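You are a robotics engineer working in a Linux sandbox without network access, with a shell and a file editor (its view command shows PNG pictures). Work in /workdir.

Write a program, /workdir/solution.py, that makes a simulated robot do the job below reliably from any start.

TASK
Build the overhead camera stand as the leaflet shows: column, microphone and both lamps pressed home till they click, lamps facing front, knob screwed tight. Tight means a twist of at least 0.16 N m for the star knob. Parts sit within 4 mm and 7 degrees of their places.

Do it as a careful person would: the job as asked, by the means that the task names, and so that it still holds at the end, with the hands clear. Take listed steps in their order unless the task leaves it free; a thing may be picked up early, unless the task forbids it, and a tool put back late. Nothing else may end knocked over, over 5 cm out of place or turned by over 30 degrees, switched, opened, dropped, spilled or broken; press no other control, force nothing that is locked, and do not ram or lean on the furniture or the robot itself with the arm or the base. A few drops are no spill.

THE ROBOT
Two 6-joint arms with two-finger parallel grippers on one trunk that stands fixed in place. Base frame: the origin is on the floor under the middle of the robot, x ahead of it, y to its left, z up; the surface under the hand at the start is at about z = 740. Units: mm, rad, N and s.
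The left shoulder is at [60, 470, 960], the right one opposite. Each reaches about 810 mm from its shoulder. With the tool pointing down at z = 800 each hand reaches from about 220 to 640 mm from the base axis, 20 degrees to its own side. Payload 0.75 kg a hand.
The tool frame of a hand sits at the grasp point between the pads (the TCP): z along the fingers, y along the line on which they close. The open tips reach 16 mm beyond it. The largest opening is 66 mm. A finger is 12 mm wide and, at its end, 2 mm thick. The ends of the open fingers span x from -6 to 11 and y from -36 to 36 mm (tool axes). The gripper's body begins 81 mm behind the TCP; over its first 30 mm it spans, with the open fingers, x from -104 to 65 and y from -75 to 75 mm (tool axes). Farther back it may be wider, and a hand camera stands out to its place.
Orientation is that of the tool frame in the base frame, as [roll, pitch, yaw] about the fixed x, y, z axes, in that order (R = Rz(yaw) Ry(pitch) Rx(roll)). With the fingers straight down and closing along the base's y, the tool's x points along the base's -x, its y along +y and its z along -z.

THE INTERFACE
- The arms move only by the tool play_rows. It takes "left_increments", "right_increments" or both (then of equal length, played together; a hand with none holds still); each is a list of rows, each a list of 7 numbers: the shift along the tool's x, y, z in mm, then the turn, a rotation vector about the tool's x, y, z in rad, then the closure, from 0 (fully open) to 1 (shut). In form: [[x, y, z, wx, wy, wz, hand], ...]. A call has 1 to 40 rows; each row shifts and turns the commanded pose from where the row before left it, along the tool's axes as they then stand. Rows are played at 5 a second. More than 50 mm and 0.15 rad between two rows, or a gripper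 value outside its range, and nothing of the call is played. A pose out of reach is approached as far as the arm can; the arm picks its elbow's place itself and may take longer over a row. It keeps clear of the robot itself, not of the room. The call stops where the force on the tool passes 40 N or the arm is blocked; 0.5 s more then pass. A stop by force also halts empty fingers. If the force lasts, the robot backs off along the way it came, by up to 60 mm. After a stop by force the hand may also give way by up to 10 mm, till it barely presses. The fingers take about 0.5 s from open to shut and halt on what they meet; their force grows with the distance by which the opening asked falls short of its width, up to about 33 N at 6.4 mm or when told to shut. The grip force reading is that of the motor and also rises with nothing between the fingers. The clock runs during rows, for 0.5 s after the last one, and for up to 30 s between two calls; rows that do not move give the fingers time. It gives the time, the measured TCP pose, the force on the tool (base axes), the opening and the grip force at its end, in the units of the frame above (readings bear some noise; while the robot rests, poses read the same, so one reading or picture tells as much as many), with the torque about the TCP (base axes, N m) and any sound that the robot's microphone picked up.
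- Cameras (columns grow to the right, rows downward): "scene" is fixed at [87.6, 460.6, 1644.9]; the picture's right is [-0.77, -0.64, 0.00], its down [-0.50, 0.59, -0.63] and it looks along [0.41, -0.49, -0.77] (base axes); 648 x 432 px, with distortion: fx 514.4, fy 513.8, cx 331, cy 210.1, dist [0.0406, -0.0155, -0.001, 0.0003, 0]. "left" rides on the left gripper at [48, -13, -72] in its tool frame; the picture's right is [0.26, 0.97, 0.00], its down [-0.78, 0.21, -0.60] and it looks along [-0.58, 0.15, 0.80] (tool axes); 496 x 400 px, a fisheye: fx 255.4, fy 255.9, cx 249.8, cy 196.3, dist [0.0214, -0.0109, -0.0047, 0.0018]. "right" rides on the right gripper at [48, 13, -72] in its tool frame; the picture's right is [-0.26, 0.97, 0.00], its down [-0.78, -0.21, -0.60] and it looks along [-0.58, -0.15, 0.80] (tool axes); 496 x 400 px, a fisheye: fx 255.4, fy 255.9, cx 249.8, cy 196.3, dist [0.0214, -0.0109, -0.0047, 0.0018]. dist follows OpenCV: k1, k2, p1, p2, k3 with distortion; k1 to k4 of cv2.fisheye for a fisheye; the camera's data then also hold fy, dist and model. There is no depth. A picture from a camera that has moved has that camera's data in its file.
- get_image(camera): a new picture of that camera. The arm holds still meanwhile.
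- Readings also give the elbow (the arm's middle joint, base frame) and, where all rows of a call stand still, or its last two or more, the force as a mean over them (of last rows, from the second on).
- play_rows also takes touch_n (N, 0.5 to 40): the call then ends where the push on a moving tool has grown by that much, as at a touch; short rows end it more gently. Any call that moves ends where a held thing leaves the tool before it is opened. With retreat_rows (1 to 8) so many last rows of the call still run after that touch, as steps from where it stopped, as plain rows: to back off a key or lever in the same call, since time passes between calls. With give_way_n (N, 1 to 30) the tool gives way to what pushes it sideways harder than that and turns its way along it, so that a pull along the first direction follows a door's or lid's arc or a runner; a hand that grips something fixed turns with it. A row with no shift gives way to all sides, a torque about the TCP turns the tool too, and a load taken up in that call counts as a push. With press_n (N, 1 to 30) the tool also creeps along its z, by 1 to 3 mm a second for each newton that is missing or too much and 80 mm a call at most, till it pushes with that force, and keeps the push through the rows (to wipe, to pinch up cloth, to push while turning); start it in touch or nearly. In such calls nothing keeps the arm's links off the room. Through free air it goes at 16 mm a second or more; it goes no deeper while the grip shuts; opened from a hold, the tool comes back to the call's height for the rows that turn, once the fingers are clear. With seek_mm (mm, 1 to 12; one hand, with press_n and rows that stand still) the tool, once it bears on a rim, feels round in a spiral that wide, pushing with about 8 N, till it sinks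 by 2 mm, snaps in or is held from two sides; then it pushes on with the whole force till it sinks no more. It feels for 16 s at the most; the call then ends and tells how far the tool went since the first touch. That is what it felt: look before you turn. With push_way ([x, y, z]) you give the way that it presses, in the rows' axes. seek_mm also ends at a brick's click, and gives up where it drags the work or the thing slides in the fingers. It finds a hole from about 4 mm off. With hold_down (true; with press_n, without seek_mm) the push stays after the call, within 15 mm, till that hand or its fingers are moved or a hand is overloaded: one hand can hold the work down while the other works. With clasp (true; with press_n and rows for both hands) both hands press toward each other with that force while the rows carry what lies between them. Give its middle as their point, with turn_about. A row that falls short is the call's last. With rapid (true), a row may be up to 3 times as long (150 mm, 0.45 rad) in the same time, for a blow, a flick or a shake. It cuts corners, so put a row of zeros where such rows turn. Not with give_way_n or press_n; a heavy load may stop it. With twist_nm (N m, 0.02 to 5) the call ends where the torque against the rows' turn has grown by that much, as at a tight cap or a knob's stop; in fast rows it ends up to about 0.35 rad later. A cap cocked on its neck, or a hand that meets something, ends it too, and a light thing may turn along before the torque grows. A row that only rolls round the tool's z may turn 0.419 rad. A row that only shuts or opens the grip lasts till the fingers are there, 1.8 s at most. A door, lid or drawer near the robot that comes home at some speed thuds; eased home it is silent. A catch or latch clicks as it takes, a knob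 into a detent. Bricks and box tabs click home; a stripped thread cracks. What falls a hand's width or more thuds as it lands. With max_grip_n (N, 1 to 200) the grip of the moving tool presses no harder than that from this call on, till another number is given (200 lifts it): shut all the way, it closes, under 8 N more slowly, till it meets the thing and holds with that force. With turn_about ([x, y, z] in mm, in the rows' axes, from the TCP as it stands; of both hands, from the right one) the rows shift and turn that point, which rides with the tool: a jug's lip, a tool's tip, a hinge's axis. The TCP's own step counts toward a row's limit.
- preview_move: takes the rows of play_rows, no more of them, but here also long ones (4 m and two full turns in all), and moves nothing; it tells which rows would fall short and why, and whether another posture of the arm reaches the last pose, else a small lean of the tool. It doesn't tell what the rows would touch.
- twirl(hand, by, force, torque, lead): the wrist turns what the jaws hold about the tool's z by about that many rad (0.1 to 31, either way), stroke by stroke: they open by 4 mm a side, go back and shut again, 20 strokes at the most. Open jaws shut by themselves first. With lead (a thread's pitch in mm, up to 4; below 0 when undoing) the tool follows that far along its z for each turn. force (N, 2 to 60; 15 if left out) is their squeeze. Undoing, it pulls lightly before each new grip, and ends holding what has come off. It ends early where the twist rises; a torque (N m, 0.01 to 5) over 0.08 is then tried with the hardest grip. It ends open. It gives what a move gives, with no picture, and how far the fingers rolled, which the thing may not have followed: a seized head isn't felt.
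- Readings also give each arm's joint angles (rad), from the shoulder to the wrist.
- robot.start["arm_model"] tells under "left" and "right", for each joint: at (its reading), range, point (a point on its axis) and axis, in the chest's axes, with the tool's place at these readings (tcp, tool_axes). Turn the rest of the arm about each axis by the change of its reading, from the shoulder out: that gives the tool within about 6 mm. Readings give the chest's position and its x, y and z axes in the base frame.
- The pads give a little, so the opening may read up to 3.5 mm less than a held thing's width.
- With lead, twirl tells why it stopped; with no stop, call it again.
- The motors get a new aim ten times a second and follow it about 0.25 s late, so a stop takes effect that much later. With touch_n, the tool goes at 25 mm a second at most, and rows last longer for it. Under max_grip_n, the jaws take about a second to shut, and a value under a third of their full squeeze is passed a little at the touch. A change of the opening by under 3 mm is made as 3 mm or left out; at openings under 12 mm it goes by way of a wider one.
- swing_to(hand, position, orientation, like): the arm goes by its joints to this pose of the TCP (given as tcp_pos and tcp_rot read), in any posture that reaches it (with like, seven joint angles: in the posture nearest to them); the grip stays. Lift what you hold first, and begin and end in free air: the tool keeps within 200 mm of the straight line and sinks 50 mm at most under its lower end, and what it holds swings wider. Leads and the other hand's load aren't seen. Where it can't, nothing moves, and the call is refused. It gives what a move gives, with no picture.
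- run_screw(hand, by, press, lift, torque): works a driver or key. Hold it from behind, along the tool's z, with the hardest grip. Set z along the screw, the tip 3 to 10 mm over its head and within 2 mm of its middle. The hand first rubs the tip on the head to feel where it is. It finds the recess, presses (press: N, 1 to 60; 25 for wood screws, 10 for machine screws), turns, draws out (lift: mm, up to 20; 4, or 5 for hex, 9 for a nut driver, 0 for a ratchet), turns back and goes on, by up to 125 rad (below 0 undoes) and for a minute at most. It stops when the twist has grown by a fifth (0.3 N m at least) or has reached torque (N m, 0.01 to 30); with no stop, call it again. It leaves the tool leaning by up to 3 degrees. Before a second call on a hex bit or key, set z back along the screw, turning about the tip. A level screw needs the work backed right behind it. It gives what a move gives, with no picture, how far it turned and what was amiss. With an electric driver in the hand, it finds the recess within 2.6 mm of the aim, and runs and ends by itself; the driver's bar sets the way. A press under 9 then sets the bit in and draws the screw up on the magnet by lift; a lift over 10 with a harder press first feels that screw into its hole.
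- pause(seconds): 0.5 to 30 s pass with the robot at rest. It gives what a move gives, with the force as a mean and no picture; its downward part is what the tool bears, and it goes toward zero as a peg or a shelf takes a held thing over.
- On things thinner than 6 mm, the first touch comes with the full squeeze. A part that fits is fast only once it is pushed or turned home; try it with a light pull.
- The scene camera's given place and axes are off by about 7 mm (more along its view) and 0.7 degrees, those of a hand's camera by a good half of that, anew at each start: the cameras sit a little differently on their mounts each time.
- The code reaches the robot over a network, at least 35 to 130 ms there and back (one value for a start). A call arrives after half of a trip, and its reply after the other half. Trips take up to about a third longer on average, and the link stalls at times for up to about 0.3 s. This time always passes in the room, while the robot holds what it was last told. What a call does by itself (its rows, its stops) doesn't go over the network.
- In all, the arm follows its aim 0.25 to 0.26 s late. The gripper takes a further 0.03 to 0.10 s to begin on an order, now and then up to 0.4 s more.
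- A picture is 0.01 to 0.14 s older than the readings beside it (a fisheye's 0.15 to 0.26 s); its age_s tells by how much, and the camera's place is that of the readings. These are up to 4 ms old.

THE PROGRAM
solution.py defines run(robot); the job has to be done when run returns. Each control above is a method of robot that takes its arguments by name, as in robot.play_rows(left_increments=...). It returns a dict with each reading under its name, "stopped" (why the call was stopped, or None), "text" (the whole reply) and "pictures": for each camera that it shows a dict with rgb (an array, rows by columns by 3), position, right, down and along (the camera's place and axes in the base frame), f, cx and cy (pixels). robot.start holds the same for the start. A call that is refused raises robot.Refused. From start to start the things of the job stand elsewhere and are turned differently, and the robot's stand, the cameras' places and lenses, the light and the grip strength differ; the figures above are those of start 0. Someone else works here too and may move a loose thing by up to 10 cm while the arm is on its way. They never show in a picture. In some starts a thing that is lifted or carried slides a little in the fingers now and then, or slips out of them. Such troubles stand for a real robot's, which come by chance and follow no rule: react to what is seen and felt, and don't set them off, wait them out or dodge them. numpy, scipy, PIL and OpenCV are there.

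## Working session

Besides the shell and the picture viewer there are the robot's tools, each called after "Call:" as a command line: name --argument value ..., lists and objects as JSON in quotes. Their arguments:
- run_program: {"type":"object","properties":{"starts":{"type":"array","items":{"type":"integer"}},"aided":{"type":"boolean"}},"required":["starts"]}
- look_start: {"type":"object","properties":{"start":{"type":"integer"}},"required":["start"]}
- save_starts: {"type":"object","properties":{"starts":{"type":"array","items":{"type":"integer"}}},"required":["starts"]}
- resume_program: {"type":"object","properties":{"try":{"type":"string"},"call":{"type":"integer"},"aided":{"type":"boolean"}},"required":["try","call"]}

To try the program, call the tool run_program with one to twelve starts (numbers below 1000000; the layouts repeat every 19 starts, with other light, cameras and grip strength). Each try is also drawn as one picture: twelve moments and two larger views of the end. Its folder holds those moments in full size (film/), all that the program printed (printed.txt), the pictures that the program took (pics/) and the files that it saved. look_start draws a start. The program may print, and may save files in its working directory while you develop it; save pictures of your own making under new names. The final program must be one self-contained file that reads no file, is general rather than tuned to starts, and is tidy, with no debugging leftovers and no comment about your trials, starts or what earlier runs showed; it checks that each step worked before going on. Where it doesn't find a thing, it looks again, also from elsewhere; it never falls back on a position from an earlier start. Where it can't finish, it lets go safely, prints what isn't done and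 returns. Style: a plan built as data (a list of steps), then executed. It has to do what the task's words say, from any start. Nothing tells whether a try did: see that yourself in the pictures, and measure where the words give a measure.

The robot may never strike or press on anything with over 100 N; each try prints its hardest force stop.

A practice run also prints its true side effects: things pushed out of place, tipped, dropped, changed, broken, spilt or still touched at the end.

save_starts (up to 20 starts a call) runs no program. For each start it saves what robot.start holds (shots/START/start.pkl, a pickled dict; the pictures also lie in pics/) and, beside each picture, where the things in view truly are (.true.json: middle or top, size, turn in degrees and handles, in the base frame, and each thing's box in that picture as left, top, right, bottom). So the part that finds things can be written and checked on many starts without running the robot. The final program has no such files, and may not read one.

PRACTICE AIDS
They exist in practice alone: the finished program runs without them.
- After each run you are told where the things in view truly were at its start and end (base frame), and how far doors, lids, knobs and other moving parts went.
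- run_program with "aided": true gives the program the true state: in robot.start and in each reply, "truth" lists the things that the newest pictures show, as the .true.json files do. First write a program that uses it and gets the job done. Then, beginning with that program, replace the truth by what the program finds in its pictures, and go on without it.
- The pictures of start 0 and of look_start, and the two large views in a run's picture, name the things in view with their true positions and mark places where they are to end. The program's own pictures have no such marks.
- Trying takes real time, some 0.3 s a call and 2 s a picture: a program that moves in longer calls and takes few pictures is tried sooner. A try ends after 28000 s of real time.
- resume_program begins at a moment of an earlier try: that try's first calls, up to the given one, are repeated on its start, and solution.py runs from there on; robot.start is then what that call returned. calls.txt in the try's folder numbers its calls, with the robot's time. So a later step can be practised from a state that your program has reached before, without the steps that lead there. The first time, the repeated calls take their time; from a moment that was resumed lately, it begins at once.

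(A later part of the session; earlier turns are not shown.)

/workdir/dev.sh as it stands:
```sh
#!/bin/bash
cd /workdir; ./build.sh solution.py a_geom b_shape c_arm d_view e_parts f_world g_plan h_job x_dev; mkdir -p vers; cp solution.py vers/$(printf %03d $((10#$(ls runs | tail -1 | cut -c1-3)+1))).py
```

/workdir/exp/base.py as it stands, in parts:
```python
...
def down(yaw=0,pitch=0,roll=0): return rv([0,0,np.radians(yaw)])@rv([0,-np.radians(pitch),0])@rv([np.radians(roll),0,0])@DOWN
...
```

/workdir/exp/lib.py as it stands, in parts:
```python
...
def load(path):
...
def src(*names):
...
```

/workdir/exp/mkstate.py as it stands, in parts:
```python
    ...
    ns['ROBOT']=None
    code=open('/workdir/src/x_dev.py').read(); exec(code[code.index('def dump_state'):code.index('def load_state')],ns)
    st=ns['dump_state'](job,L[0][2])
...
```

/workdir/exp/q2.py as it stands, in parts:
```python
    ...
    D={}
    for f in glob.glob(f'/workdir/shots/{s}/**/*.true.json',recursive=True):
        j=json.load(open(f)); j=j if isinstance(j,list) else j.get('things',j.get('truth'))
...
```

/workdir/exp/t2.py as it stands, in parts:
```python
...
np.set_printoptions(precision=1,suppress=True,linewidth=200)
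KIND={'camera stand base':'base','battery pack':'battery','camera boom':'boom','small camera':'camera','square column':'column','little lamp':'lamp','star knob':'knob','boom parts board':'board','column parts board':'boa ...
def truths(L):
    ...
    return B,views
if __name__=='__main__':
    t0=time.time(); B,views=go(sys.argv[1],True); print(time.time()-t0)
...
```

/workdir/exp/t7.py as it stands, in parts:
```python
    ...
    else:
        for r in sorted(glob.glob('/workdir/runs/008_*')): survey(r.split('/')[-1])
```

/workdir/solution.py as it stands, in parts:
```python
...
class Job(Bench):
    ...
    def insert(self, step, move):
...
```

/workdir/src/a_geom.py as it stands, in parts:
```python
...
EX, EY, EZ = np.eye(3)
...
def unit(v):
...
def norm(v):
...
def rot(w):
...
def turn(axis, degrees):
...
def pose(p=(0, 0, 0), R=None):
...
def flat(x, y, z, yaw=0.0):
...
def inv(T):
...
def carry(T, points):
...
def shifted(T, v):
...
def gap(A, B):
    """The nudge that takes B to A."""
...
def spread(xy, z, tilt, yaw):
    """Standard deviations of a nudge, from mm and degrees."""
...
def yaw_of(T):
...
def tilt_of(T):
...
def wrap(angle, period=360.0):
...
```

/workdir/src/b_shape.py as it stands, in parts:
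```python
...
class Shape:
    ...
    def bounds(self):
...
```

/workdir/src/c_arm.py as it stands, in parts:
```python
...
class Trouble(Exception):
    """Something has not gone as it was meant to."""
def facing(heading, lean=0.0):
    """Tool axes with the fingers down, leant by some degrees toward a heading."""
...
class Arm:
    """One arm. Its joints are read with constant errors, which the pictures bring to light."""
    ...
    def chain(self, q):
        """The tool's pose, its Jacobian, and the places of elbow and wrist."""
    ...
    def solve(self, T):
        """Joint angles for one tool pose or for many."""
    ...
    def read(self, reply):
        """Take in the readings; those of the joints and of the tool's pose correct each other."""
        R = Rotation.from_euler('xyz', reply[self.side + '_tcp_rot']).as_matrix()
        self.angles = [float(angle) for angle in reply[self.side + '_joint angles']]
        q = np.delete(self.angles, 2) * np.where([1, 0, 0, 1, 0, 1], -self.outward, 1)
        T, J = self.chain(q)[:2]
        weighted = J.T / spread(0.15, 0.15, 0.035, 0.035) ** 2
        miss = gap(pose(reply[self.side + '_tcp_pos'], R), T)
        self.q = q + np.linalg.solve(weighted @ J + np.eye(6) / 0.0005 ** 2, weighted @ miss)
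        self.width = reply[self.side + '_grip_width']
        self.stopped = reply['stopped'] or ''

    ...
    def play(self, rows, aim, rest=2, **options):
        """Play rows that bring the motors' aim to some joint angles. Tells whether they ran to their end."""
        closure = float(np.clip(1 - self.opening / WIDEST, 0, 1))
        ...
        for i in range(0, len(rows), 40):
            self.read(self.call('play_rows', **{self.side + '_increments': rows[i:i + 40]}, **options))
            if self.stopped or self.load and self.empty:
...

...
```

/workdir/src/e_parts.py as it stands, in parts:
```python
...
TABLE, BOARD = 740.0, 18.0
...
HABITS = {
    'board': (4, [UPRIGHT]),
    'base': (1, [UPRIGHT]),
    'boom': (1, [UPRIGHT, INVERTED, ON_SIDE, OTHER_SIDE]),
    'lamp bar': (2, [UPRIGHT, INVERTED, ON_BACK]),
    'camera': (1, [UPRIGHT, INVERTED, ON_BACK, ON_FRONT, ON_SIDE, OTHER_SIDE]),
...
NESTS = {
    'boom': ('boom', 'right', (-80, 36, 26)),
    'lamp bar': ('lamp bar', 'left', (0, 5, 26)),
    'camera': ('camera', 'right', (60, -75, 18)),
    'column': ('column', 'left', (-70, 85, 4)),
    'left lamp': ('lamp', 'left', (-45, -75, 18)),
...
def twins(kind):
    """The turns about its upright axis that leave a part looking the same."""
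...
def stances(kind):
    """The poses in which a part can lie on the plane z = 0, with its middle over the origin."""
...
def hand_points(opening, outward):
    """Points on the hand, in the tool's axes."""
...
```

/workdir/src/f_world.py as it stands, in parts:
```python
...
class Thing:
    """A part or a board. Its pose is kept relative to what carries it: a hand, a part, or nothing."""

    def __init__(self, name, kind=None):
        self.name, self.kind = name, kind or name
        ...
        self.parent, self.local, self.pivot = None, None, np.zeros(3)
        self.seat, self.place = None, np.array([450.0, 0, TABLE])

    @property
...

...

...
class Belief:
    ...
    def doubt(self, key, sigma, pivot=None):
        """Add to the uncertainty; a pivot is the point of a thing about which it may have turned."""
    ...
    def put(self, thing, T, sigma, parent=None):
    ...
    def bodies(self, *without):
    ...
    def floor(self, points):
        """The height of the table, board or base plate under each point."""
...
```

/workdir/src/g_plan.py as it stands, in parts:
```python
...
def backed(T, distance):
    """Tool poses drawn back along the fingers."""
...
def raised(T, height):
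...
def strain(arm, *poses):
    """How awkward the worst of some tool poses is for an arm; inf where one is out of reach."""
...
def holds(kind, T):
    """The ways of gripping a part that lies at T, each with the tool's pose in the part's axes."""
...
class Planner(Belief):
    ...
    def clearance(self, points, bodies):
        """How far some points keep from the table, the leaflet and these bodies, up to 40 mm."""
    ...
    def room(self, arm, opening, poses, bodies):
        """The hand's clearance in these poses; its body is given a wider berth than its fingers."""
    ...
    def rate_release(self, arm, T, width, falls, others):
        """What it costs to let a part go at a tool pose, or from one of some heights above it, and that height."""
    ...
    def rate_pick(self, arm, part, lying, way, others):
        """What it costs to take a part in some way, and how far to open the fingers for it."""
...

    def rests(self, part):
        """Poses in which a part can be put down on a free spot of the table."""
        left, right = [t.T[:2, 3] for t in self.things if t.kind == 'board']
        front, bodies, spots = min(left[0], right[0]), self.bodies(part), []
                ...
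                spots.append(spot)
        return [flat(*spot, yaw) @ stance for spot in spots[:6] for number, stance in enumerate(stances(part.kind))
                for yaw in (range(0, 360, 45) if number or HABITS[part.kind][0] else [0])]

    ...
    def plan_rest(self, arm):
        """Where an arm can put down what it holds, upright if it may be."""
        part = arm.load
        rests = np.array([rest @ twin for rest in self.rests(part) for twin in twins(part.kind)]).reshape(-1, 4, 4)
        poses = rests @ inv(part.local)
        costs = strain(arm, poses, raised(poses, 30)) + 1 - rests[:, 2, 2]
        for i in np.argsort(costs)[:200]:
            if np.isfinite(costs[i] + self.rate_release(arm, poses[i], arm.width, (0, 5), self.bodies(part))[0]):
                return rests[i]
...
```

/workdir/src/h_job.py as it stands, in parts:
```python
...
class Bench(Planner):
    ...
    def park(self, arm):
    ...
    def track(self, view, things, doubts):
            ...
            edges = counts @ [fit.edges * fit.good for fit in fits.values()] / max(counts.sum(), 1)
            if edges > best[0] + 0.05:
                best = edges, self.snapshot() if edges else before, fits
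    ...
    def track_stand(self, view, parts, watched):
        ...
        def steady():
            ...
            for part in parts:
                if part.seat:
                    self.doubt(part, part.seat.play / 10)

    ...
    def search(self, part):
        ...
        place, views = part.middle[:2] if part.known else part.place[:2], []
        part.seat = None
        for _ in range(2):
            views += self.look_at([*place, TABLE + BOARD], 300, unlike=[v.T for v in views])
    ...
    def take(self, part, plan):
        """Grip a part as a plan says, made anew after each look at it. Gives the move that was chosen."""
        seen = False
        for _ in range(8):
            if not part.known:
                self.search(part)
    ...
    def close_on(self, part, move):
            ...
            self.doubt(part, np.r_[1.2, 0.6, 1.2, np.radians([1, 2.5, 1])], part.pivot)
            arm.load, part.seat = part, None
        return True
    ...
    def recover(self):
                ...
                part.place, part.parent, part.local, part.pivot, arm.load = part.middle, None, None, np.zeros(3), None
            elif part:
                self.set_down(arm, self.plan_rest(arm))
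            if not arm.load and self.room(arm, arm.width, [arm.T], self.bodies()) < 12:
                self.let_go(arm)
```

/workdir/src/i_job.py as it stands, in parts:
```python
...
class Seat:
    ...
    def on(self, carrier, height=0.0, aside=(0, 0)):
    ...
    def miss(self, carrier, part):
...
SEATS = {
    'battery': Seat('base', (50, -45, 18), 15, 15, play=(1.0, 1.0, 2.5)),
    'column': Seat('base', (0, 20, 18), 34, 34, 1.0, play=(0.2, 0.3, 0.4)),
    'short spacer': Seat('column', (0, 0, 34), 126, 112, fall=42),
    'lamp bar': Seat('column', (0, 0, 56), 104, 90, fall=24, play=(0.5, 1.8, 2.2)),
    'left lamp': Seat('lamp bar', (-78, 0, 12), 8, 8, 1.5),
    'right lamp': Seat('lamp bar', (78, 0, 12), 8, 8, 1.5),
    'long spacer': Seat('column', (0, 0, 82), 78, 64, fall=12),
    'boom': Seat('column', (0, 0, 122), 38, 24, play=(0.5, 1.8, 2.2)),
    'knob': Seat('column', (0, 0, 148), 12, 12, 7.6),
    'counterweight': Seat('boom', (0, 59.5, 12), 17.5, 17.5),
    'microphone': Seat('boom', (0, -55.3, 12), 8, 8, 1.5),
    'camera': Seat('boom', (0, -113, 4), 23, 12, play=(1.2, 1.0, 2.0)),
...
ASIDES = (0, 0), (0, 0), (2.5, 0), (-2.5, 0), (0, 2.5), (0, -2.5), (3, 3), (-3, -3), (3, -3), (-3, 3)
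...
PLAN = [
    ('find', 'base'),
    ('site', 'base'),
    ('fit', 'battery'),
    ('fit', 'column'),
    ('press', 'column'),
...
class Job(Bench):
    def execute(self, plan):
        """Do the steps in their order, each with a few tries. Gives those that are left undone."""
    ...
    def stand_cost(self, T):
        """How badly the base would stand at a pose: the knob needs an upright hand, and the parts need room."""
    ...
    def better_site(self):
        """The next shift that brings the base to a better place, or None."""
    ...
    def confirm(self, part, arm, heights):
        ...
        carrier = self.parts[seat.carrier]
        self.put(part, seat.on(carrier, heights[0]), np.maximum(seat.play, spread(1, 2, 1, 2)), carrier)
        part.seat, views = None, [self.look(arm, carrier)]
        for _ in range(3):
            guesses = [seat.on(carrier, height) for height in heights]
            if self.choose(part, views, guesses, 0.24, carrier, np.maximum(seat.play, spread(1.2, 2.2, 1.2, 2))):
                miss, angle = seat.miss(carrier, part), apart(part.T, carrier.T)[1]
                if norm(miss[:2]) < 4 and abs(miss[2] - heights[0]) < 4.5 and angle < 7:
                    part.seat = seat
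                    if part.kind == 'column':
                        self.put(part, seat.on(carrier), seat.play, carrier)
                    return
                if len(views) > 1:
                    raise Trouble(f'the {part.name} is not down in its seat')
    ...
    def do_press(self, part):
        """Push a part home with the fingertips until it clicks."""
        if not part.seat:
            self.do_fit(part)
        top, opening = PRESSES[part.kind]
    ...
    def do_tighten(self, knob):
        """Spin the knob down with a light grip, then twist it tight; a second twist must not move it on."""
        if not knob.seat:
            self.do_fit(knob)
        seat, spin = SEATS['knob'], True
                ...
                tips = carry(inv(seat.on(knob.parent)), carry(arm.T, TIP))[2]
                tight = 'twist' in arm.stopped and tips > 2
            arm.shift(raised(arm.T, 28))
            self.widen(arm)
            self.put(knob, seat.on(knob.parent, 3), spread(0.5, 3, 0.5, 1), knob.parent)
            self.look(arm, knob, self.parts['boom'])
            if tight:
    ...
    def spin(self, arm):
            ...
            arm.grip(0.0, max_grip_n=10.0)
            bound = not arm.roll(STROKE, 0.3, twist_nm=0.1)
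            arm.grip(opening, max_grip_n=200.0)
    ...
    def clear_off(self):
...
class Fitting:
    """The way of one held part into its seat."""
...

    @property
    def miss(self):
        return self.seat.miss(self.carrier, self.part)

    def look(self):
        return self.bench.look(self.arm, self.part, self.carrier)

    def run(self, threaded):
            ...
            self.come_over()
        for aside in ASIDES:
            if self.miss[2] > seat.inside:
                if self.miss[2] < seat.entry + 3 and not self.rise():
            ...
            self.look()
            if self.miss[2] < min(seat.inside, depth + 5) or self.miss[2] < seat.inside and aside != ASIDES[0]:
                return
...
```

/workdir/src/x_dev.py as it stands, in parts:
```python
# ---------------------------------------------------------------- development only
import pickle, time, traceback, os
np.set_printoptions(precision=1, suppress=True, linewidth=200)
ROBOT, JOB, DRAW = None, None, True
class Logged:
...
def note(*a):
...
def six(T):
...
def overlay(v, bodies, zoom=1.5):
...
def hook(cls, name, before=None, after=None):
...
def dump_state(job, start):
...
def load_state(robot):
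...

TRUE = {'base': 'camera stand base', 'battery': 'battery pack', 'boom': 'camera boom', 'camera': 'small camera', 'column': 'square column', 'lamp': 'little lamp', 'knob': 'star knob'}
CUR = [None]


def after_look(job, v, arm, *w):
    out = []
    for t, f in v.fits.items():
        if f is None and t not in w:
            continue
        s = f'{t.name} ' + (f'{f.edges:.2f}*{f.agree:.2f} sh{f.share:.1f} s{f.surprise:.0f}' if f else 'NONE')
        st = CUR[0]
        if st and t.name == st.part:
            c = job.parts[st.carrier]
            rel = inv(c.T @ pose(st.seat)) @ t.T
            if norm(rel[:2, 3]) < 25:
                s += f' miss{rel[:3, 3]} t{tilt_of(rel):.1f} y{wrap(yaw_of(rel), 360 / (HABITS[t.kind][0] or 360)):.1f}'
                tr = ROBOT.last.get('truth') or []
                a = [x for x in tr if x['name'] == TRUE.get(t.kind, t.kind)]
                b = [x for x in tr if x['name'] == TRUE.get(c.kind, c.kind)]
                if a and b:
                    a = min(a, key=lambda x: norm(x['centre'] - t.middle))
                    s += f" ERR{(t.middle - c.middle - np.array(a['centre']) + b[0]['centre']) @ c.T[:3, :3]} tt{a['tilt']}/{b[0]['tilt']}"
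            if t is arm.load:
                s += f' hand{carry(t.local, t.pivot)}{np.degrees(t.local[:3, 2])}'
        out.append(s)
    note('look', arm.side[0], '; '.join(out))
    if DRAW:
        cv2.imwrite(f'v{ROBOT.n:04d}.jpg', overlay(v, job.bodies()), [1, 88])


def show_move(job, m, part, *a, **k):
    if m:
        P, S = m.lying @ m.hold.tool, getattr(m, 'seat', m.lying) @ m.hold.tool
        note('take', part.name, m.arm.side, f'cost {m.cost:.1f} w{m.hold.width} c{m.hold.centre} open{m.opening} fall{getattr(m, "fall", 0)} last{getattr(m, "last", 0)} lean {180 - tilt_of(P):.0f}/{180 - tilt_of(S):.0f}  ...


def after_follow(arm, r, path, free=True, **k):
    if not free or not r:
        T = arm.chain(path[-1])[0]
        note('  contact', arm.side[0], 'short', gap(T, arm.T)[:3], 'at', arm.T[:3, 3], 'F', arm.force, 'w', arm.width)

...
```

```bash
cd /workdir && python3 - <<'E'
def sub(p,*pairs):
    s=open(p).read()
    for a,b in zip(pairs[::2],pairs[1::2]):
        assert a in s,(p,a)
        s=s.replace(a,b)
    open(p,'w').write(s)
sub('src/f_world.py',
"        self.seat, self.place = None, np.array([450.0, 0, TABLE])\n","        self.home, self.play, self.place = None, None, np.array([450.0, 0, TABLE])\n",
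'''    """A part or a board. Its pose is kept relative to what carries it: a hand, a part, or nothing."""
''','''    """A part or a board. Its pose is kept relative to what carries it: a hand, a part, or nothing.
    A part that is built in has a home on its carrier, and some play there."""
''','''    @property
    def root(self):''','''    @property
    def seated(self):
        return self.home is not None

    @property
    def root(self):''')
sub('src/h_job.py',
"""                if part.seat:
                    self.doubt(part, part.seat.play / 10)""","""                if part.seated:
                    self.doubt(part, part.play / 10)""",
"""                if part.seat:
                    self.put(part, part.seat.on(part.parent), part.seat.play, part.parent)""","""                if part.seated:
                    self.put(part, part.parent.T @ part.home, part.play, part.parent)""",
"        part.seat = None\n","        part.home = None\n","arm.load, part.seat = part, None","arm.load, part.home = part, None",
"best[0] + 0.05","best[0] + 0.06",
"""            elif part:
                self.set_down(arm, self.plan_rest(arm))
""","""            elif part and self.clearance(carry(part.T, part.shape.skin), self.bodies(part)) < 0:
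                self.let_go(arm)
            elif part:
                self.set_down(arm, self.plan_rest(arm))
""","""        seen = False
        for _ in range(8):
""","""        if any(arm.load for arm in self.arms):
            raise Trouble('a hand is not free')
        seen = False
        for _ in range(8):
""")
sub('src/i_job.py',
"            if part.seat:\n                return","            if part.seated:\n                return",
"part.seat, views = None,","part.home, views = None,",
"        if not part.seat:\n","        if not part.seated:\n","        if not knob.seat:\n","        if not knob.seated:\n",
"""            if self.choose(part, views, guesses, 0.24, carrier, np.maximum(seat.play, spread(1.2, 2.2, 1.2, 2))):""",
"""            if self.choose(part, views, guesses, 0.25 if part.kind in ('column', 'knob') else 0.42, carrier, loose):""",
"""        self.put(part, seat.on(carrier, heights[0]), np.maximum(seat.play, spread(1, 2, 1, 2)), carrier)
""","""        loose = np.maximum(seat.play, spread(1.2, 2.2, 1.2, 2))
        self.put(part, seat.on(carrier, heights[0]), loose, carrier)
""",
"""                    part.seat = seat
                    if part.kind == 'column':
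                        self.put(part, seat.on(carrier), seat.play, carrier)
                    return
""","""                    part.home, part.play = pose(seat.place + heights[0] * EZ), seat.play
                    if part.kind not in ('lamp bar', 'boom'):
                        self.put(part, carrier.T @ part.home, part.play, carrier)
                    return
""",
"""                tight = 'twist' in arm.stopped and tips > 2
""","""                tight = 'twist' in arm.stopped and tips > 2
                spin = 'twist' not in arm.stopped
""",
"""            self.put(knob, seat.on(knob.parent, 3), spread(0.5, 3, 0.5, 1), knob.parent)
""","""            knob.home, knob.play = pose(seat.place + 2 * EZ), spread(0.5, 2.5, 0.5, 1)
            self.put(knob, knob.parent.T @ knob.home, knob.play, knob.parent)
""",
"        for aside in ASIDES:\n","        for tries, aside in enumerate(ASIDES):\n",
"            if self.miss[2] < min(seat.inside, depth + 5) or self.miss[2] < seat.inside and aside != ASIDES[0]:","            if self.miss[2] < seat.inside and (self.miss[2] < depth + 5 or tries > 1):")
sub('src/g_plan.py',
"""        rests = np.array([rest @ twin for rest in self.rests(part) for twin in twins(part.kind)]).reshape(-1, 4, 4)
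        poses = rests @ inv(part.local)
        costs = strain(arm, poses, raised(poses, 30)) + 1 - rests[:, 2, 2]
        for i in np.argsort(costs)[:200]:
""","""        rests = [rest @ twin for rest in self.rests(part) for twin in twins(part.kind)]
        hanging = pose(R=facing(0)) @ part.local
        hanging = raised(hanging, TABLE - carry(hanging, part.shape.skin)[:, 2].min())
        rests = np.array(rests + [shifted(hanging, (*spot[:2], 0)) for spot in self.spots(part)]).reshape(-1, 4, 4)
        poses = rests @ inv(part.local)
        costs = strain(arm, poses, raised(poses, 30)) + 1 - rests[:, 2, 2] + 5 * (np.abs(rests[:, 2, :3]).max(1) < 0.99)
        for i in np.argsort(costs):
            if costs[i] == np.inf:
                break
""","""            if np.isfinite(costs[i] + self.rate_release(arm, poses[i], arm.width, (0, 5), self.bodies(part))[0]):""",
"""            if self.rate_release(arm, poses[i], arm.width, (0, 5), self.bodies(part))[0] < np.inf:""",
'''    def rests(self, part):
        """Poses in which a part can be put down on a free spot of the table."""
''','''    def spots(self, part):
        """Free places on the table where a part can be put down."""
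''',
"""        return [flat(*spot, yaw) @ stance for spot in spots[:6] for number, stance in enumerate(stances(part.kind))
""","""        return spots[:6]

    def rests(self, part):
        return [flat(*spot, yaw) @ stance for spot in self.spots(part)
                for number, stance in enumerate(stances(part.kind))
""")
s=open('src/x_dev.py').read()
a=s.index("TRUE = {")
s=s[:a]+'''TRUE = {'base': 'camera stand base', 'battery': 'battery pack', 'boom': 'camera boom', 'camera': 'small camera', 'column': 'square column', 'lamp': 'little lamp', 'knob': 'star knob'}
CUR = [None]


def truth_of(t):
    return min([x for x in ROBOT.last.get('truth') or [] if x['name'] == TRUE.get(t.kind, t.kind)], key=lambda x: norm(x['centre'] - t.middle), default=None)


def after_look(job, v, arm, *w):
    out = [f'stand {v.edges:.2f}' + ' BELIED' * bool(v.belied)] if v.edges else ['BELIED'] if v.belied else []
    for t in dict.fromkeys([*w, *[arm.load] * bool(arm.load)]):
        f = v.fits.get(t)
        s = f'{t.name} ' + (f'{f.edges:.2f}*{f.agree:.2f} s{f.surprise:.0f}' if f else 'NONE')
        if t.name == CUR[0] and t.name in SEATS:
            c = job.parts[SEATS[t.name].carrier]
            rel = inv(SEATS[t.name].on(c)) @ t.T
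            if norm(rel[:2, 3]) < 25:
                s += f' miss{rel[:3, 3]} t{tilt_of(rel):.1f} y{wrap(yaw_of(rel), 360 / (HABITS[t.kind][0] or 360)):.1f}'
                a, b = truth_of(t), truth_of(c)
                if a and b:
                    s += f" ERR{(t.middle - c.middle - np.array(a['centre']) + b['centre']) @ c.T[:3, :3]} tt{a['tilt']}/{b['tilt']}"
            if t is arm.load:
                s += f' h{carry(t.local, t.pivot)}'
        out.append(s)
    note('look', arm.side[0], '; '.join(out))
    if DRAW:
        cv2.imwrite(f'v{ROBOT.n:04d}.jpg', overlay(v, job.bodies()), [1, 88])


def show_move(job, m, part, *a, **k):
    P, S = m.lying @ m.hold.tool, getattr(m, 'seat', m.lying) @ m.hold.tool
    note('took', part.name, m.arm.side, f'cost {m.cost:.1f} w{m.hold.width} c{m.hold.centre} open{m.opening} lean {180 - tilt_of(P):.0f}/{180 - tilt_of(S):.0f} read w{m.arm.width}', six(m.lying))


def after_follow(arm, r, path, free=True, **k):
    if not free or not r:
        T, f = arm.chain(path[-1])[0], sys._getframe(2)
        while f.f_code.co_name in ('glide', 'new'):
            f = f.f_back
        if f.f_code.co_name != 'shift' or not r:
            fit = FIT[0] if FIT[0] and FIT[0].part is arm.load else None
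            note('  ', f.f_code.co_name, 'short', gap(T, arm.T)[:3], 'F', np.array(ROBOT.last.get(arm.side + '_mean force', ROBOT.last[arm.side + '_wrist_force'])), *(['miss', fit.miss] if fit else []))


def after_roll(arm, r, *a, **k):
    if k:
        knob = truth_of(JOB.parts['knob'])
        note('   roll', r, f'q6 {arm.q[5]:.2f} w{arm.width}', arm.T[:3, 3], ROBOT.last[arm.side + '_ft_torque'], ROBOT.last[arm.side + '_wrist_force'], knob and (knob['centre'], knob['yaw']))


def before_attempt(job, action, *a):
    global JOB
    JOB = job
    name = action.__name__
    note('==', name, *[getattr(p, 'name', '') for p in a if isinstance(p, Thing)], f'cpu {time.process_time():.0f}')
    if name.startswith('do_'):
        CUR[0] = a[0].name
        job.step = name[3:], a[0].name
        pickle.dump(dump_state(job, ROBOT.first), open(f'state{ROBOT.n:04d}.pk', 'wb'))


def loud(job, action, *a):
    before_attempt(job, action, *a)
    try:
        action(*a)
    except (Trouble, ValueError) as trouble:
        note('TROUBLE', trouble, traceback.format_exc() if isinstance(trouble, ValueError) else '')
        print('Trouble:', CUR[0], str(trouble)[:60])
        return False
    return True


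FIT = [None]
Job.attempt = loud
hook(Bench, 'track', after=lambda j, r, v, things, d: setattr(v, 'edges', getattr(v, 'edges', r)) if d[0].__class__ is not partial else None)
hook(Bench, 'look', after=after_look)
hook(Bench, 'take', after=show_move)
hook(Arm, 'follow', after=after_follow)
hook(Arm, 'roll', after=after_roll)
hook(Fitting, 'run', before=lambda f, t: FIT.__setitem__(0, f))
hook(Belief, 'choose', after=lambda j, r, t, *a, **k: note('  choose', t.name, float(r), (six(t.T) if t.root is not j.base or t is j.base else f'at{SEATS[t.name].miss(t.parent, t)} t{tilt_of(t.local):.1f} y{yaw_of(t.local):.1f}') if r else ''))
hook(Bench, 'search', before=lambda j, p, *a: note('SEARCH', p.name))
hook(Bench, 'survey', after=lambda j, r: note('offsets', *[a.offset * 1000 for a in j.arms], *[gap(a.mount, a.bracket)[:3] for a in j.arms], 'leaflet', j.leaflet))
hook(Job, 'do_site', after=lambda j, r, b: note('base at', six(j.base.T), j.stand_cost(j.base.T)))
plain_run = run


def run(robot):
    global ROBOT
    ROBOT = Logged(robot)
    ROBOT.first = robot.start
    try:
        if 'STATE' in globals():
            job = load_state(ROBOT)
            print('undone', job.execute(PLAN[PLAN.index(job.step):][:STEPS]))
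            job.clear_off()
        else:
            plain_run(ROBOT)
        note('END')
    except Exception as e:
        note(traceback.format_exc())
        print('CRASH', CUR[0], repr(e)[:150])
'''
s=s.replace("import pickle, time, traceback, os","import pickle, time, traceback, os, sys")
open('src/x_dev.py','w').write(s)
E
sed -i 's/g_plan h_job x_dev/g_plan h_job i_job x_dev "$@"/' dev.sh
cat > exp/fake.py <<'E'
from lib import *
exec(src('a_geom','b_shape','c_arm','d_view','e_parts','f_world','g_plan','h_job','i_job'))
np.set_printoptions(precision=1,suppress=True,linewidth=200)
KIND={'camera stand base':'base','battery pack':'battery','camera boom':'boom','small camera':'camera','square column':'column','little lamp':'lamp','star knob':'knob','boom parts board':'right','column parts board':'left','short spacer':0,'long spacer':0,'lamp bar':0,'counterweight':0,'microphone':0}
def layout(s):
    D={}
    L=[t for f in glob.glob(f'/workdir/shots/{s}/**/*.true.json',recursive=True) for j in [json.load(open(f))] for t in (j if isinstance(j,list) else j.get('things',j.get('truth')))]
    for r in glob.glob('/workdir/runs/008_*'):
        if int(r.split('start')[-1])%19==s and s in(1,10): L+=[t for n,k,o in load(r+'/log.pk') for t in o.get('truth',[])]
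    for t in L:
        if t['name'] in KIND: D[KIND[t['name']] or t['name']]=t
    return D
class Fake:
    class Refused(Exception): pass
    def __init__(s,n):
        s.start=pickle.load(open(f'/workdir/shots/{n}/start.pkl','rb')); s.r=dict(s.start); s.rows=s.calls=0; s.w=0; s.rolls=0
        s.arms={a:Arm(s,a) for a in('left','right')}; s.T={a:s.arms[a].T for a in s.arms}
    def play_rows(s,**k):
        s.calls+=1; s.r['stopped']=None
        for a,arm in s.arms.items():
            for r in k.get(a+'_increments',[]):
                assert norm(r[:3])<=50 and (norm(r[3:6])<=0.15 or norm(r[:5])==0 and abs(r[5])<0.419),r
                s.rows+=1; s.T[a]=s.T[a]@pose(r[:3],rot(r[3:6])); s.r[a+'_grip_width']=max(66*(1-r[6]),s.w)
            s.r[a+'_tcp_pos']=s.T[a][:3,3]; s.r[a+'_tcp_rot']=Rotation.from_matrix(s.T[a][:3,:3]).as_euler('xyz')
            s.r[a+'_joint angles']=np.insert(arm.solve(s.T[a])*np.where([1,0,0,1,0,1],-arm.outward,1),2,0)
        if 'twist_nm' in k:
            s.rolls+=1
            if s.rolls>8: s.r['stopped']='twist'
        s.r['heard']='snap' if s.pressing else ''; json.dumps(k); return s.r
    pressing=False
    def swing_to(s,**k): json.dumps(k); return dict(s.r,stopped=None)
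    def twirl(s,**k): return dict(s.r,stopped='twist')
Arm.lead=lambda s,q,sense:np.zeros(6)
Arm.give=lambda s,f:np.zeros(6)
class Dry(Job):
    def survey(s):
        D=layout(s.n)
        if 'left' not in D: D['left']=dict(centre=[D['right']['centre'][0]+30,D['right']['centre'][1]+520,0],yaw=-90)
        for k,b in s.boards.items(): s.put(b,flat(*D[k]['centre'][:2],740,D[k]['yaw']),np.ones(6))
        s.put(s.base,flat(*D['base']['centre'][:2],740,D['base']['yaw']),np.ones(6))
        for n,(kind,side,nest) in NESTS.items():
            T=s.boards[side].T@pose(nest); t=D.get(kind); p=s.parts[n]
            if t and kind in('battery','knob','counterweight','short spacer','long spacer','microphone'):
                R=turn(EZ,t['yaw'] if not 30<t['tilt']<50 else 0)@turn(EX,t['tilt']); T=pose(t['centre']-R@p.shape.bounds.mean(0),R)
                if t['tilt']>5: T=shifted(T,EZ*(s.floor(np.array([t['centre']],float))[0]-carry(T,p.shape.skin)[:,2].min()))
            s.put(p,T,np.ones(6))
        s.leaflet=max([s.boards['right'].T[0,3]+135]+[carry(t.T,t.shape.skin)[:,0].max()+10 for t in s.things if t.T[1,3]<0])
        for a in s.arms: s.park(a)
        if s.mod: s.mod(s)
        s.out+=f' {s.base.T[:2,3]}'
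    def do_site(s,b): super().do_site(b); s.out+=f'->{s.base.T[:2,3]} c{s.stand_cost(s.base.T):.1f}'
    def do_press(s,p): s.robot.pressing=True; super().do_press(p); s.robot.pressing=False
    def look(s,arm,*w): s.looks+=1; return SimpleNamespace(fits={t:1 for t in s.things},belied=False,T=arm.T)
    def choose(s,*a): return 1
    def search(s,p): pass
    def attempt(s,f,*a):
        f(*a); return True
    def way(s,arm,goal):
        path=super().way(arm,goal); pts=hand_points(round(arm.width),arm.outward); B=s.bodies(arm.load)
        if arm.load: pts=np.vstack([pts,carry(arm.load.local,arm.load.shape.skin)])
        c=min(s.clearance(carry(arm.chain(q)[0],pts),B) for q in path)
        if c<4: s.out+=f'<{c:.0f}>'
        return path
    def close_on(s,part,move):
        s.robot.w=move.hold.width; r=super().close_on(part,move)
        P,S=move.lying@move.hold.tool,getattr(move,'seat',move.lying)@move.hold.tool
        sg=lambda T:(180-tilt_of(T))*(-1 if T[2,0]>0 else 1)
        s.out+=f' {part.name[:2]+part.name.split()[-1][:2]*(" " in part.name)}:{move.arm.side[0].upper()}{move.cost:.0f}({sg(P):.0f},{sg(S):.0f})'+(f'w{move.hold.width:.0f}' if part.kind in('microphone','boom','lamp bar') else '')
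        return r
    def set_down(s,*a): s.out+='DETOUR'; super().set_down(*a)
    def let_go(s,*a): s.robot.w=0; super().let_go(*a)
_d=Fitting.depth
def depth(f):
    d=_d(f)
    if d>f.seat.rest: f.bench.out+=f'f{d:.0f}'
    return d
Fitting.depth=depth
def dry(n,mod=None,plan=PLAN):
    t0=time.time(); r=Fake(n); j=Dry(r); j.n=n; j.looks=0; j.out=''; j.robot=r; j.mod=mod
    try: j.execute(plan); j.clear_off()
    except Exception as e:
        j.out+=' FAIL '+repr(e)
        if not isinstance(e,Trouble): import traceback; traceback.print_exc()
    print(n,f'{time.time()-t0:.0f}s r{r.rows} c{r.calls} l{j.looks}',j.out,flush=True); return j
if __name__=='__main__':
    for n in map(int,sys.argv[1:]): dry(n)
E
cd exp; export OMP_NUM_THREADS=1 OPENBLAS_NUM_THREADS=1; time python3 fake.py 17
```

```text
17 7s r303 c36 l12  [449.  20.] ba:L1(24,24) ba:L0(8,8)->[345.5  28.8] c0.0 ba:R0(0,0) FAIL Trouble('the battery slipped out')
real	0m8.063s
user	0m7.753s
sys	0m0.152s
```

```bash
cd /workdir/exp; sed -i 's/def let_go(s,\*a): s.robot.w=0; super().let_go(\*a)/def let_go(s,*a): super().let_go(*a); s.robot.w=0/' fake.py; export OMP_NUM_THREADS=1 OPENBLAS_NUM_THREADS=1; (python3 fake.py 0 1 2 3 4 5 6 7 8 9 > ../tmp/d1.txt 2>&1 &  python3 fake.py 10 11 12 13 14 15 16 17 18 > ../tmp/d2.txt 2>&1; wait); cat ../tmp/d1.txt ../tmp/d2.txt
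```

```text
0 25s r2696 c309 l108  [531. -23.] ba:L2(40,40) ba:L1(32,32) ba:L0(16,16)->[359.2 -28.7] c2.8 ba:R0(0,0) co:L0(16,16) shsp:L3(16,16)f30 laba:L2(16,16)w36f18 lela:L0(0,0) rila:L7(-24,-24) losp:L0(16,16) bo:R1(8,8)w36 kn:R0(8,8) co:R1(16,16) mi:R0(0,0)w22 ca:R1(0,0)
1 43s r2868 c322 l113  [544. -27.] ba:R6(40,40) ba:L3(48,48) ba:R0(16,16)->[401.2 -55.5] c9.4 ba:R1(8,8) co:L1(24,24) shsp:L4(32,32)f6 laba:L2(32,32)w36 lela:L0(8,8) rila:L5(8,8)DETOUR rila:R5(40,40) losp:L2(32,32) bo:R1(8,8)w36<3> kn:R0(8,8) co:R2(16,16) mi:R0(0,0)w22 ca:R1(0,0)
2 46s r488 c53 l19  [441. -59.] ba:R0(16,16)->[361.3 -65.6] c0.6 ba:R0(0,0) co:L1(24,24) FAIL Trouble('the short spacer cannot be gripped')
3 24s r2611 c301 l105  [503.  17.] ba:L2(32,32) ba:L0(16,16)->[343.9  29.2] c0.1 ba:R0(0,0) co:L0(0,0) shsp:L3(8,8)f30 laba:L1(0,0)w31f12 lela:L0(0,0) rila:L2(16,16) losp:L1(8,8) bo:R1(16,16)w31 kn:R0(16,16) co:R2(24,24) mi:R1(8,8)w22 ca:R1(0,0)
4 41s r2715 c312 l110  [510. -80.] ba:R1(24,24) ba:R0(8,8)->[358.2 -61.9] c0.4 ba:R0(0,0) co:L1(24,24) shsp:L4(32,32)f6 laba:L2(24,24)w36f12 lela:L0(0,0) rila:L3(0,0)DETOUR rila:R2(24,24) losp:L1(24,24) bo:R1(0,0)w36 kn:R0(0,0) co:R2(-24,17) mi:R6(-40,45)w22 ca:R1(0,0)
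5 24s r2633 c298 l105  [479. -48.] ba:R1(24,24) ba:R0(16,16)->[339.3 -28.8] c0.0 ba:R0(0,0) co:L1(16,16) shsp:L3(24,24)f24 laba:L2(16,16)w36f18 lela:L0(0,0) rila:L5(-24,-24)<0> losp:L1(16,16) bo:R1(0,0)w36 kn:R0(8,8) co:R1(8,8) mi:R7(8,-77)w22 ca:R1(0,0)
6 38s r2754 c312 l110  [523. -67.] ba:R1(32,32) ba:R0(16,16)->[364.4 -45.8] c0.2 ba:R0(0,0) co:L1(24,24) shsp:L3(32,32)f6 laba:L2(24,24)w36f12 lela:L0(0,0) rila:L4(0,0)DETOUR rila:R4(40,40) losp:L1(24,24) bo:R1(0,0)w36 kn:R0(8,8) co:R1(8,8) mi:R6(-24,61)w22 ca:R1(0,0)
7 20s r2734 c299 l105  [ 470. -139.] ba:R0(8,8) ba:R0(0,0)->[315.5 -97.6] c0.7 ba:R0(0,0) co:L1(24,24) shsp:L4(32,32)f6 laba:L2(24,24)w36f12 lela:L0(0,0) rila:R3(24,24) losp:L2(24,24) bo:R1(0,0)w36 kn:R0(0,0) co:R5(-40,50) mi:R6(-32,53)w22 ca:R1(0,0)
8 27s r2766 c303 l105  [476.  24.] ba:R1(32,32) ba:R0(24,24)->[336.3  30.6] c0.0 ba:R0(0,0) co:L0(0,0) shsp:L3(0,0)f42 laba:L1(0,0)w31f12 lela:L0(0,0) rila:L1(16,16)<2> losp:L0(0,0) bo:R1(16,16)w31 kn:R1(16,16) co:R4(-40,50) mi:R8(8,-76)w22 ca:R2(8,8)
9 20s r2677 c301 l105  [443. -30.] ba:R0(16,16) ba:R0(8,8)->[339.4 -22. ] c0.0 ba:R0(0,0) co:L1(16,16) shsp:L3(16,16)f30 laba:L1(16,16)w31 lela:L0(0,0) rila:L2(32,32) losp:L1(16,16) bo:R1(0,0)w31 kn:R0(8,8) co:R2(-24,17) mi:R6(-40,44)w22 ca:R1(0,0)
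10 25s r2758 c312 l108  [548. -14.] ba:R2(40,40) ba:R1(32,32) ba:L0(8,8)->[392.   67.4] c2.0 ba:R0(16,16) co:L0(16,16) shsp:L4(32,32)f6 laba:L1(16,16)w31 lela:L0(0,0) rila:L0(8,8) losp:L1(16,16) bo:R2(32,32)w31 kn:R2(24,24) co:R5(-32,58) mi:R6(-24,61)w22<-1> ca:R3(24,24)
11 27s r2647 c297 l105  [478.  73.] ba:L1(16,16) ba:L0(8,8)->[318.  73.] c0.2 ba:R0(0,0) co:L0(0,0) shsp:L2(0,0)f42 laba:L1(0,0)w31f12 lela:L0(0,0) rila:L0(0,0) losp:L0(0,0) bo:R1(24,24)w31 kn:R1(24,24) co:R2(-8,30) mi:R1(16,16)w22 ca:R2(16,16)
12 31s r2663 c299 l105  [478.  91.] ba:L0(16,16) ba:L0(8,8)->[319.4  69.8] c0.2 ba:R0(0,0) co:L0(0,0) shsp:L2(0,0)f42 laba:L1(0,0)w31f12 lela:L0(0,0) rila:L0(0,0) losp:L0(0,0) bo:R2(24,24)w31 kn:R1(24,24) co:R4(40,40) mi:R6(-40,45)w22 ca:R2(8,8)
13 29s r2665 c299 l105  [467.  69.] ba:L0(16,16) ba:L0(8,8)->[307.  69.] c0.1 ba:R0(0,0) co:L0(0,0) shsp:L2(0,0)f42 laba:L1(0,0)w31f12 lela:L0(0,0) rila:L0(0,0) losp:L0(0,0) bo:R1(24,24)w31 kn:R1(16,16) co:R4(32,32) mi:R5(-48,37)w22 ca:R2(8,8)
14 2s r42 c2 l0  [550. -35.] FAIL Trouble('the base cannot be gripped')
15 26s r2688 c311 l108  [528. -15.] ba:R2(40,40) ba:R1(24,24) ba:R0(8,8)->[344.8 -30.2] c0.3 ba:R0(0,0) co:L1(16,16) shsp:L3(16,16)f30 laba:L2(24,24)w31 lela:L0(0,0) rila:L5(40,40)<-1> losp:L1(16,16) bo:R1(0,0)w36 kn:R0(8,8) co:R1(8,8) mi:R0(0,0)w22 ca:R1(0,0)
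16 46s r2708 c313 l110  [ 493. -111.] ba:R0(16,16) ba:R0(8,8)->[357.1 -61.7] c0.5 ba:R0(0,0) co:L1(24,24) shsp:L4(32,32)f6 laba:L3(32,32)w36 lela:L0(8,8) rila:L2(0,0)DETOUR rila:R2(24,24) losp:L2(32,32) bo:R1(0,0)w36 kn:R0(0,0) co:R1(8,8) mi:R6(-40,45)w22 ca:R1(0,0)
17 27s r2722 c302 l105  [449.  20.] ba:L1(24,24) ba:L0(8,8)->[345.5  28.8] c0.0 ba:R0(0,0) co:L0(0,0) shsp:L2(0,0)f42 laba:L1(0,0)w31f12 lela:L0(0,0) rila:L3(-16,-16) losp:L0(8,8) bo:R1(16,16)w31 kn:R1(16,16) co:R2(24,24) mi:R8(8,-77)w22 ca:R1(0,0)
18 27s r2818 c315 l108  [524.  15.] ba:L6(40,40) ba:L2(32,32) ba:L0(16,16)->[345.6  34.6] c0.0 ba:R7(-40,50) co:L0(0,0) shsp:L3(8,8)f30 laba:L1(0,0)w31f12 lela:L0(0,0) rila:L1(16,16) losp:L0(0,0) bo:R1(16,16)w31 kn:R0(16,16) co:R2(24,24) mi:R1(8,8)w22 ca:R2(8,8)
```

```bash
cd /workdir/exp; export OMP_NUM_THREADS=1; cat > t_14.py <<'E'
from fake import *
for n in (14,1,18):
    j=dry(n,plan=PLAN[:1]); b=j.base; way=j.better_site()
    print(yaw_of(b.T),way,[t.T[:2,3] for t in j.boards.values()],yaw_of(j.boards['left'].T),j.leaflet)
    for arm,h in product(j.arms,holds('base',b.T)):
        T=b.T@h.tool; q=arm.solve(T)
        if arm.room(q)>-0.1 and 180-tilt_of(T)<50:
            P=[backed(T,d) for d in(0,15,30,45)]
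            rooms={t.name:j.room(arm,49,P,[(t.shape,t.T)]) for t in j.things}; k=min(rooms,key=rooms.get)
            print(' ',arm.side,'y',T[:3,1],'z',T[:3,2],'xz',round(T[2,0],1),'room',round(arm.room(q),2),f'{strain(arm,T,backed(T,45),shifted(T,way)):.1f}',k,round(rooms[k]),'none',round(j.room(arm,49,P,[])))
E
python3 t_14.py | cut -c1-150 | awk 'NR<=28 || /^[0-9-]/'
```

```text
14 0s r48 c4 l0  [550. -35.]
-95.0 [-79.8  -6.1   0. ] [array([558., 261.]), array([ 515., -270.])] -92.0 650.0
  right y [0.1 1.  0. ] z [ 0.7 -0.1 -0.7] xz -0.7 room -0.02 inf base 5 none 27
  right y [0.1 1.  0. ] z [ 0.6 -0.1 -0.8] xz -0.6 room -0.05 inf base 5 none 27
  right y [-0.1 -1.   0. ] z [ 0.6 -0.1 -0.8] xz 0.6 room -0.04 inf base 5 none 27
  right y [-0.1 -1.   0. ] z [ 0.7 -0.1 -0.7] xz 0.7 room -0.02 inf base 5 none 22
  right y [-1.   0.1  0. ] z [ 0.1  0.7 -0.7] xz -0.7 room -0.02 inf base 5 none 27
  right y [-1.   0.1  0. ] z [ 0.1  0.6 -0.8] xz -0.6 room -0.04 inf base 5 none 27
  right y [ 1.  -0.1  0. ] z [ 0.   0.5 -0.8] xz 0.5 room -0.09 inf base 5 none 27
  right y [ 1.  -0.1  0. ] z [ 0.1  0.6 -0.8] xz 0.6 room -0.03 inf boom -10 none 27
  right y [ 1.  -0.1  0. ] z [ 0.1  0.7 -0.7] xz 0.7 room -0.01 inf boom -8 none 22
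1 0s r38 c4 l0  [544. -27.]
-80.0 [-78.9 -13.2   0. ] [array([556., 250.]), array([ 526., -270.])] -90.0 663.1625126992094
  right y [-0.2  1.   0. ] z [ 0.7  0.1 -0.7] xz -0.7 room 0.08 2.3 base 5 none 27
  right y [-0.2  1.   0. ] z [ 0.6  0.1 -0.8] xz -0.6 room 0.05 2.0 base 5 none 27
  right y [-0.2  1.   0. ] z [ 0.5  0.1 -0.8] xz -0.5 room -0.02 inf base 5 none 27
  right y [ 0.2 -1.   0. ] z [ 0.5  0.1 -0.8] xz 0.5 room 0.0 2.9 base 5 none 27
  right y [ 0.2 -1.   0. ] z [ 0.6  0.1 -0.8] xz 0.6 room 0.06 2.7 base 5 none 27
  right y [ 0.2 -1.   0. ] z [ 0.7  0.1 -0.7] xz 0.7 room 0.08 2.9 base 5 none 22
18 0s r47 c4 l0  [524.  15.]
-94.0 [-79.3  10.6   0. ] [array([465., 280.]), array([ 465., -220.])] -90.0 600.0
  left y [0.1 1.  0. ] z [ 0.7 -0.1 -0.7] xz -0.7 room 0.05 2.5 base 5 none 27
  left y [0.1 1.  0. ] z [ 0.6 -0.  -0.8] xz -0.6 room 0.03 2.2 base 5 none 27
  left y [0.1 1.  0. ] z [ 0.5 -0.  -0.8] xz -0.5 room -0.03 inf base 5 none 27
  left y [-0.1 -1.   0. ] z [ 0.5 -0.  -0.8] xz 0.5 room -0.01 inf base 5 none 27
  left y [-0.1 -1.   0. ] z [ 0.6 -0.  -0.8] xz 0.6 room 0.04 2.9 base 5 none 27
  left y [-0.1 -1.   0. ] z [ 0.7 -0.1 -0.7] xz 0.7 room 0.05 3.1 base 5 none 22
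  left y [-1.   0.1  0. ] z [-0.  -0.6 -0.8] xz 0.6 room -0.08 inf base 5 none 5
```

```bash
cd /workdir; cat > exp/sub.py <<'E'
def sub(p,*pairs):
    p='/workdir/src/'+p+'.py'; s=open(p).read()
    for a,b in zip(pairs[::2],pairs[1::2]):
        assert a in s,(p,a)
        s=s.replace(a,b)
    open(p,'w').write(s)
E
cd exp; export OMP_NUM_THREADS=1; python3 - <<'E'
from sub import sub
sub('c_arm',"JOINT_HIGH = np.array([2.9, 1.1,","JOINT_HIGH = np.array([2.9, 1.14,")
sub('e_parts',"'base': [('xy', 39.6, (0, 20, 36))],","'base': [('xy', 39.6, (0, 20, 36)), ('y', 31, (50, -45, 30))],")
sub('i_job',"""                extra, opening = self.rate_pick(arm, base, base.T, hold, self.bodies(base))
                firm = abs(T[:3, 1] @ unit(way)) > 0.7
                cost += extra + 4 * (not firm) + 0.1 * np.abs(arm.solve(T) - arm.joints).sum()
                options.append(SimpleNamespace(cost=cost, arm=arm, lying=base.T, hold=hold, opening=opening,
                                               way=way if firm else way * min(1.0, 40 / norm(way))))
""","""                extra, opening = self.rate_pick(arm, base, base.T, hold, self.bodies())
                weak = 4 * (abs(T[:3, 1] @ unit(way)) < 0.7) + 3 * (hold.cost > 0.3)
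                cost += extra + weak + 0.1 * np.abs(arm.solve(T) - arm.joints).sum()
                options.append(SimpleNamespace(cost=cost, arm=arm, lying=base.T, hold=hold, opening=opening,
                                               way=way * min(1.0, (40 if weak else 80) / norm(way))))
""")
E
cat > t_2.py <<'E'
from fake import *
j=dry(2,plan=PLAN[:5])
print([t.T[:2,3] for t in j.boards.values()],yaw_of(j.boards['left'].T),yaw_of(j.base.T))
p=j.parts['short spacer']; print(p.T[:3,3],yaw_of(p.T),[(n,t.T[:3,3]) for n,t in j.parts.items() if norm(t.middle-p.middle)<130])
for arm,h in product(j.arms,holds(p.kind,p.T)):
    T=p.T@h.tool; q=arm.solve(T)
    if arm.room(q)>-0.02 and h.centre[2]>13:
        P=[backed(T,d) for d in(0,15,30,45)]
        rooms={t.name:j.room(arm,39,P,[(t.shape,t.T)]) for t in j.things if t is not p}; k=min(rooms,key=rooms.get)
        s=SEATS[p.name]; c=j.parts['column']
        res=[]
        for tw in twins(p.kind):
            S=s.on(c)@tw@h.tool
            res.append(f"{strain(arm,S,raised(S,138),backed(S,30)):.1f}/{arm.room(arm.solve(S)):.2f}/{arm.room(arm.solve(raised(S,138))):.2f}/{j.rate_release(arm,S,29.6,s.falls,j.bodies(p))[0]:.1f}")
        if 'inf' not in res[0][:3]+'x' or any(r[0]!='i' for r in res) or 180-tilt_of(T)<17: print(' ',arm.side[0],'z',T[:3,2],'xz',round(T[2,0],1),f'{strain(arm,T,backed(T,45)):.1f}',k[:6],round(rooms[k]),[r for r in res if r[0]!='i'])
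E
python3 t_2.py | cut -c1-220
```

```text
2 6s r516 c55 l19  [441. -59.] ba:R0(8,8)->[361.3 -65.6] c0.6 ba:R0(0,0) co:L1(24,24)
[array([453., 185.]), array([ 415., -320.])] -80.0 -90.99999999999996
[549. 130. 758.] -80.0 [('lamp bar', array([457.9, 185.9, 766. ])), ('short spacer', array([549., 130., 758.])), ('long spacer', array([537., 199., 758.]))]
  l z [ 0.9  0.2 -0.4] xz -0.9 3.0 left b -11 ['3.4/0.08/0.32/1.5', '2.9/0.29/0.46/0.2']
  l z [ 0.8  0.1 -0.6] xz -0.8 2.2 lamp b -8 ['2.6/0.11/0.32/1.0', '2.2/0.32/0.46/0.2']
  l z [ 0.7  0.1 -0.7] xz -0.7 1.6 lamp b -4 ['1.9/0.14/0.24/0.7', '1.5/0.33/0.53/0.2']
  l z [ 0.6  0.1 -0.8] xz -0.6 1.1 left b 1 ['1.6/0.14/0.11/0.5', '1.0/0.32/0.51/0.3']
  l z [ 0.5  0.1 -0.8] xz -0.5 0.7 left b 1 ['0.6/0.29/0.36/0.8']
  l z [ 0.4  0.1 -0.9] xz -0.4 0.5 left b 1 ['0.9/0.23/0.12/1.4']
  l z [ 0.3  0.  -1. ] xz -0.3 0.4 left b -16 []
  l z [ 0.1  0.  -1. ] xz -0.1 0.8 left b -33 []
  l z [ 0.1  0.  -1. ] xz 0.1 1.2 left b -6 []
  l z [ 0.3  0.  -1. ] xz 0.3 1.0 left b 1 []
  l z [ 0.4  0.1 -0.9] xz 0.4 1.1 left b 1 ['1.5/0.24/0.17/1.7']
  l z [ 0.5  0.1 -0.8] xz 0.5 1.3 left b 1 ['1.5/0.30/0.40/1.7']
  l z [ 0.6  0.1 -0.8] xz 0.6 1.6 right  -6 ['2.1/0.14/0.14/1.3', '1.8/0.33/0.52/1.3']
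  l z [ 0.7  0.1 -0.7] xz 0.7 2.0 right  -16 ['2.5/0.13/0.26/1.0', '2.2/0.33/0.52/0.7']
  l z [ 0.8  0.1 -0.6] xz 0.8 2.6 right  -16 ['3.1/0.11/0.32/1.2', '2.6/0.32/0.45/0.6']
  l z [ 0.9  0.2 -0.4] xz 0.9 3.3 left b -21 ['3.9/0.07/0.31/1.7', '3.1/0.28/0.46/1.4']
  l z [ 0.  -0.1 -1. ] xz 0.1 1.2 left b -18 []
  l z [ 0.  -0.3 -1. ] xz 0.3 1.0 left b -13 []
  l z [ 0.1 -0.4 -0.9] xz 0.4 1.1 left b -10 ['1.5/0.24/0.17/1.7']
  l z [ 0.1 -0.5 -0.8] xz 0.5 1.3 left b -10 ['1.5/0.30/0.40/1.7']
  l z [ 0.1 -0.6 -0.8] xz 0.6 1.6 left b -11 ['1.8/0.33/0.52/1.3', '2.1/0.14/0.14/1.3']
  l z [ 0.1 -0.7 -0.7] xz 0.7 2.0 left b -11 ['2.2/0.33/0.52/0.7', '2.5/0.13/0.26/1.0']
  l z [ 0.1 -0.8 -0.6] xz 0.8 2.6 left b -11 ['2.6/0.32/0.45/0.6', '3.1/0.11/0.32/1.2']
  l z [ 0.2 -0.9 -0.4] xz 0.9 3.3 left b -21 ['3.1/0.28/0.46/1.4', '3.9/0.07/0.31/1.7']
  l z [ 0.2 -0.9 -0.4] xz -0.9 3.0 left b -11 ['2.9/0.29/0.46/0.2', '3.4/0.08/0.32/1.5']
  l z [ 0.1 -0.8 -0.6] xz -0.8 2.2 left b -11 ['2.2/0.32/0.46/0.2', '2.6/0.11/0.32/1.0']
  l z [ 0.1 -0.7 -0.7] xz -0.7 1.6 left b -11 ['1.5/0.33/0.53/0.2', '1.9/0.14/0.24/0.7']
  l z [ 0.1 -0.6 -0.8] xz -0.6 1.1 left b -11 ['1.0/0.32/0.51/0.3', '1.6/0.14/0.11/0.5']
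  l z [ 0.1 -0.5 -0.8] xz -0.5 0.7 left b -10 ['0.6/0.29/0.36/0.8']
  l z [ 0.1 -0.4 -0.9] xz -0.4 0.5 left b -11 ['0.9/0.23/0.12/1.4']
  l z [ 0.  -0.3 -1. ] xz -0.3 0.4 left b -19 []
  l z [ 0.  -0.1 -1. ] xz -0.1 0.8 left b -29 []
```

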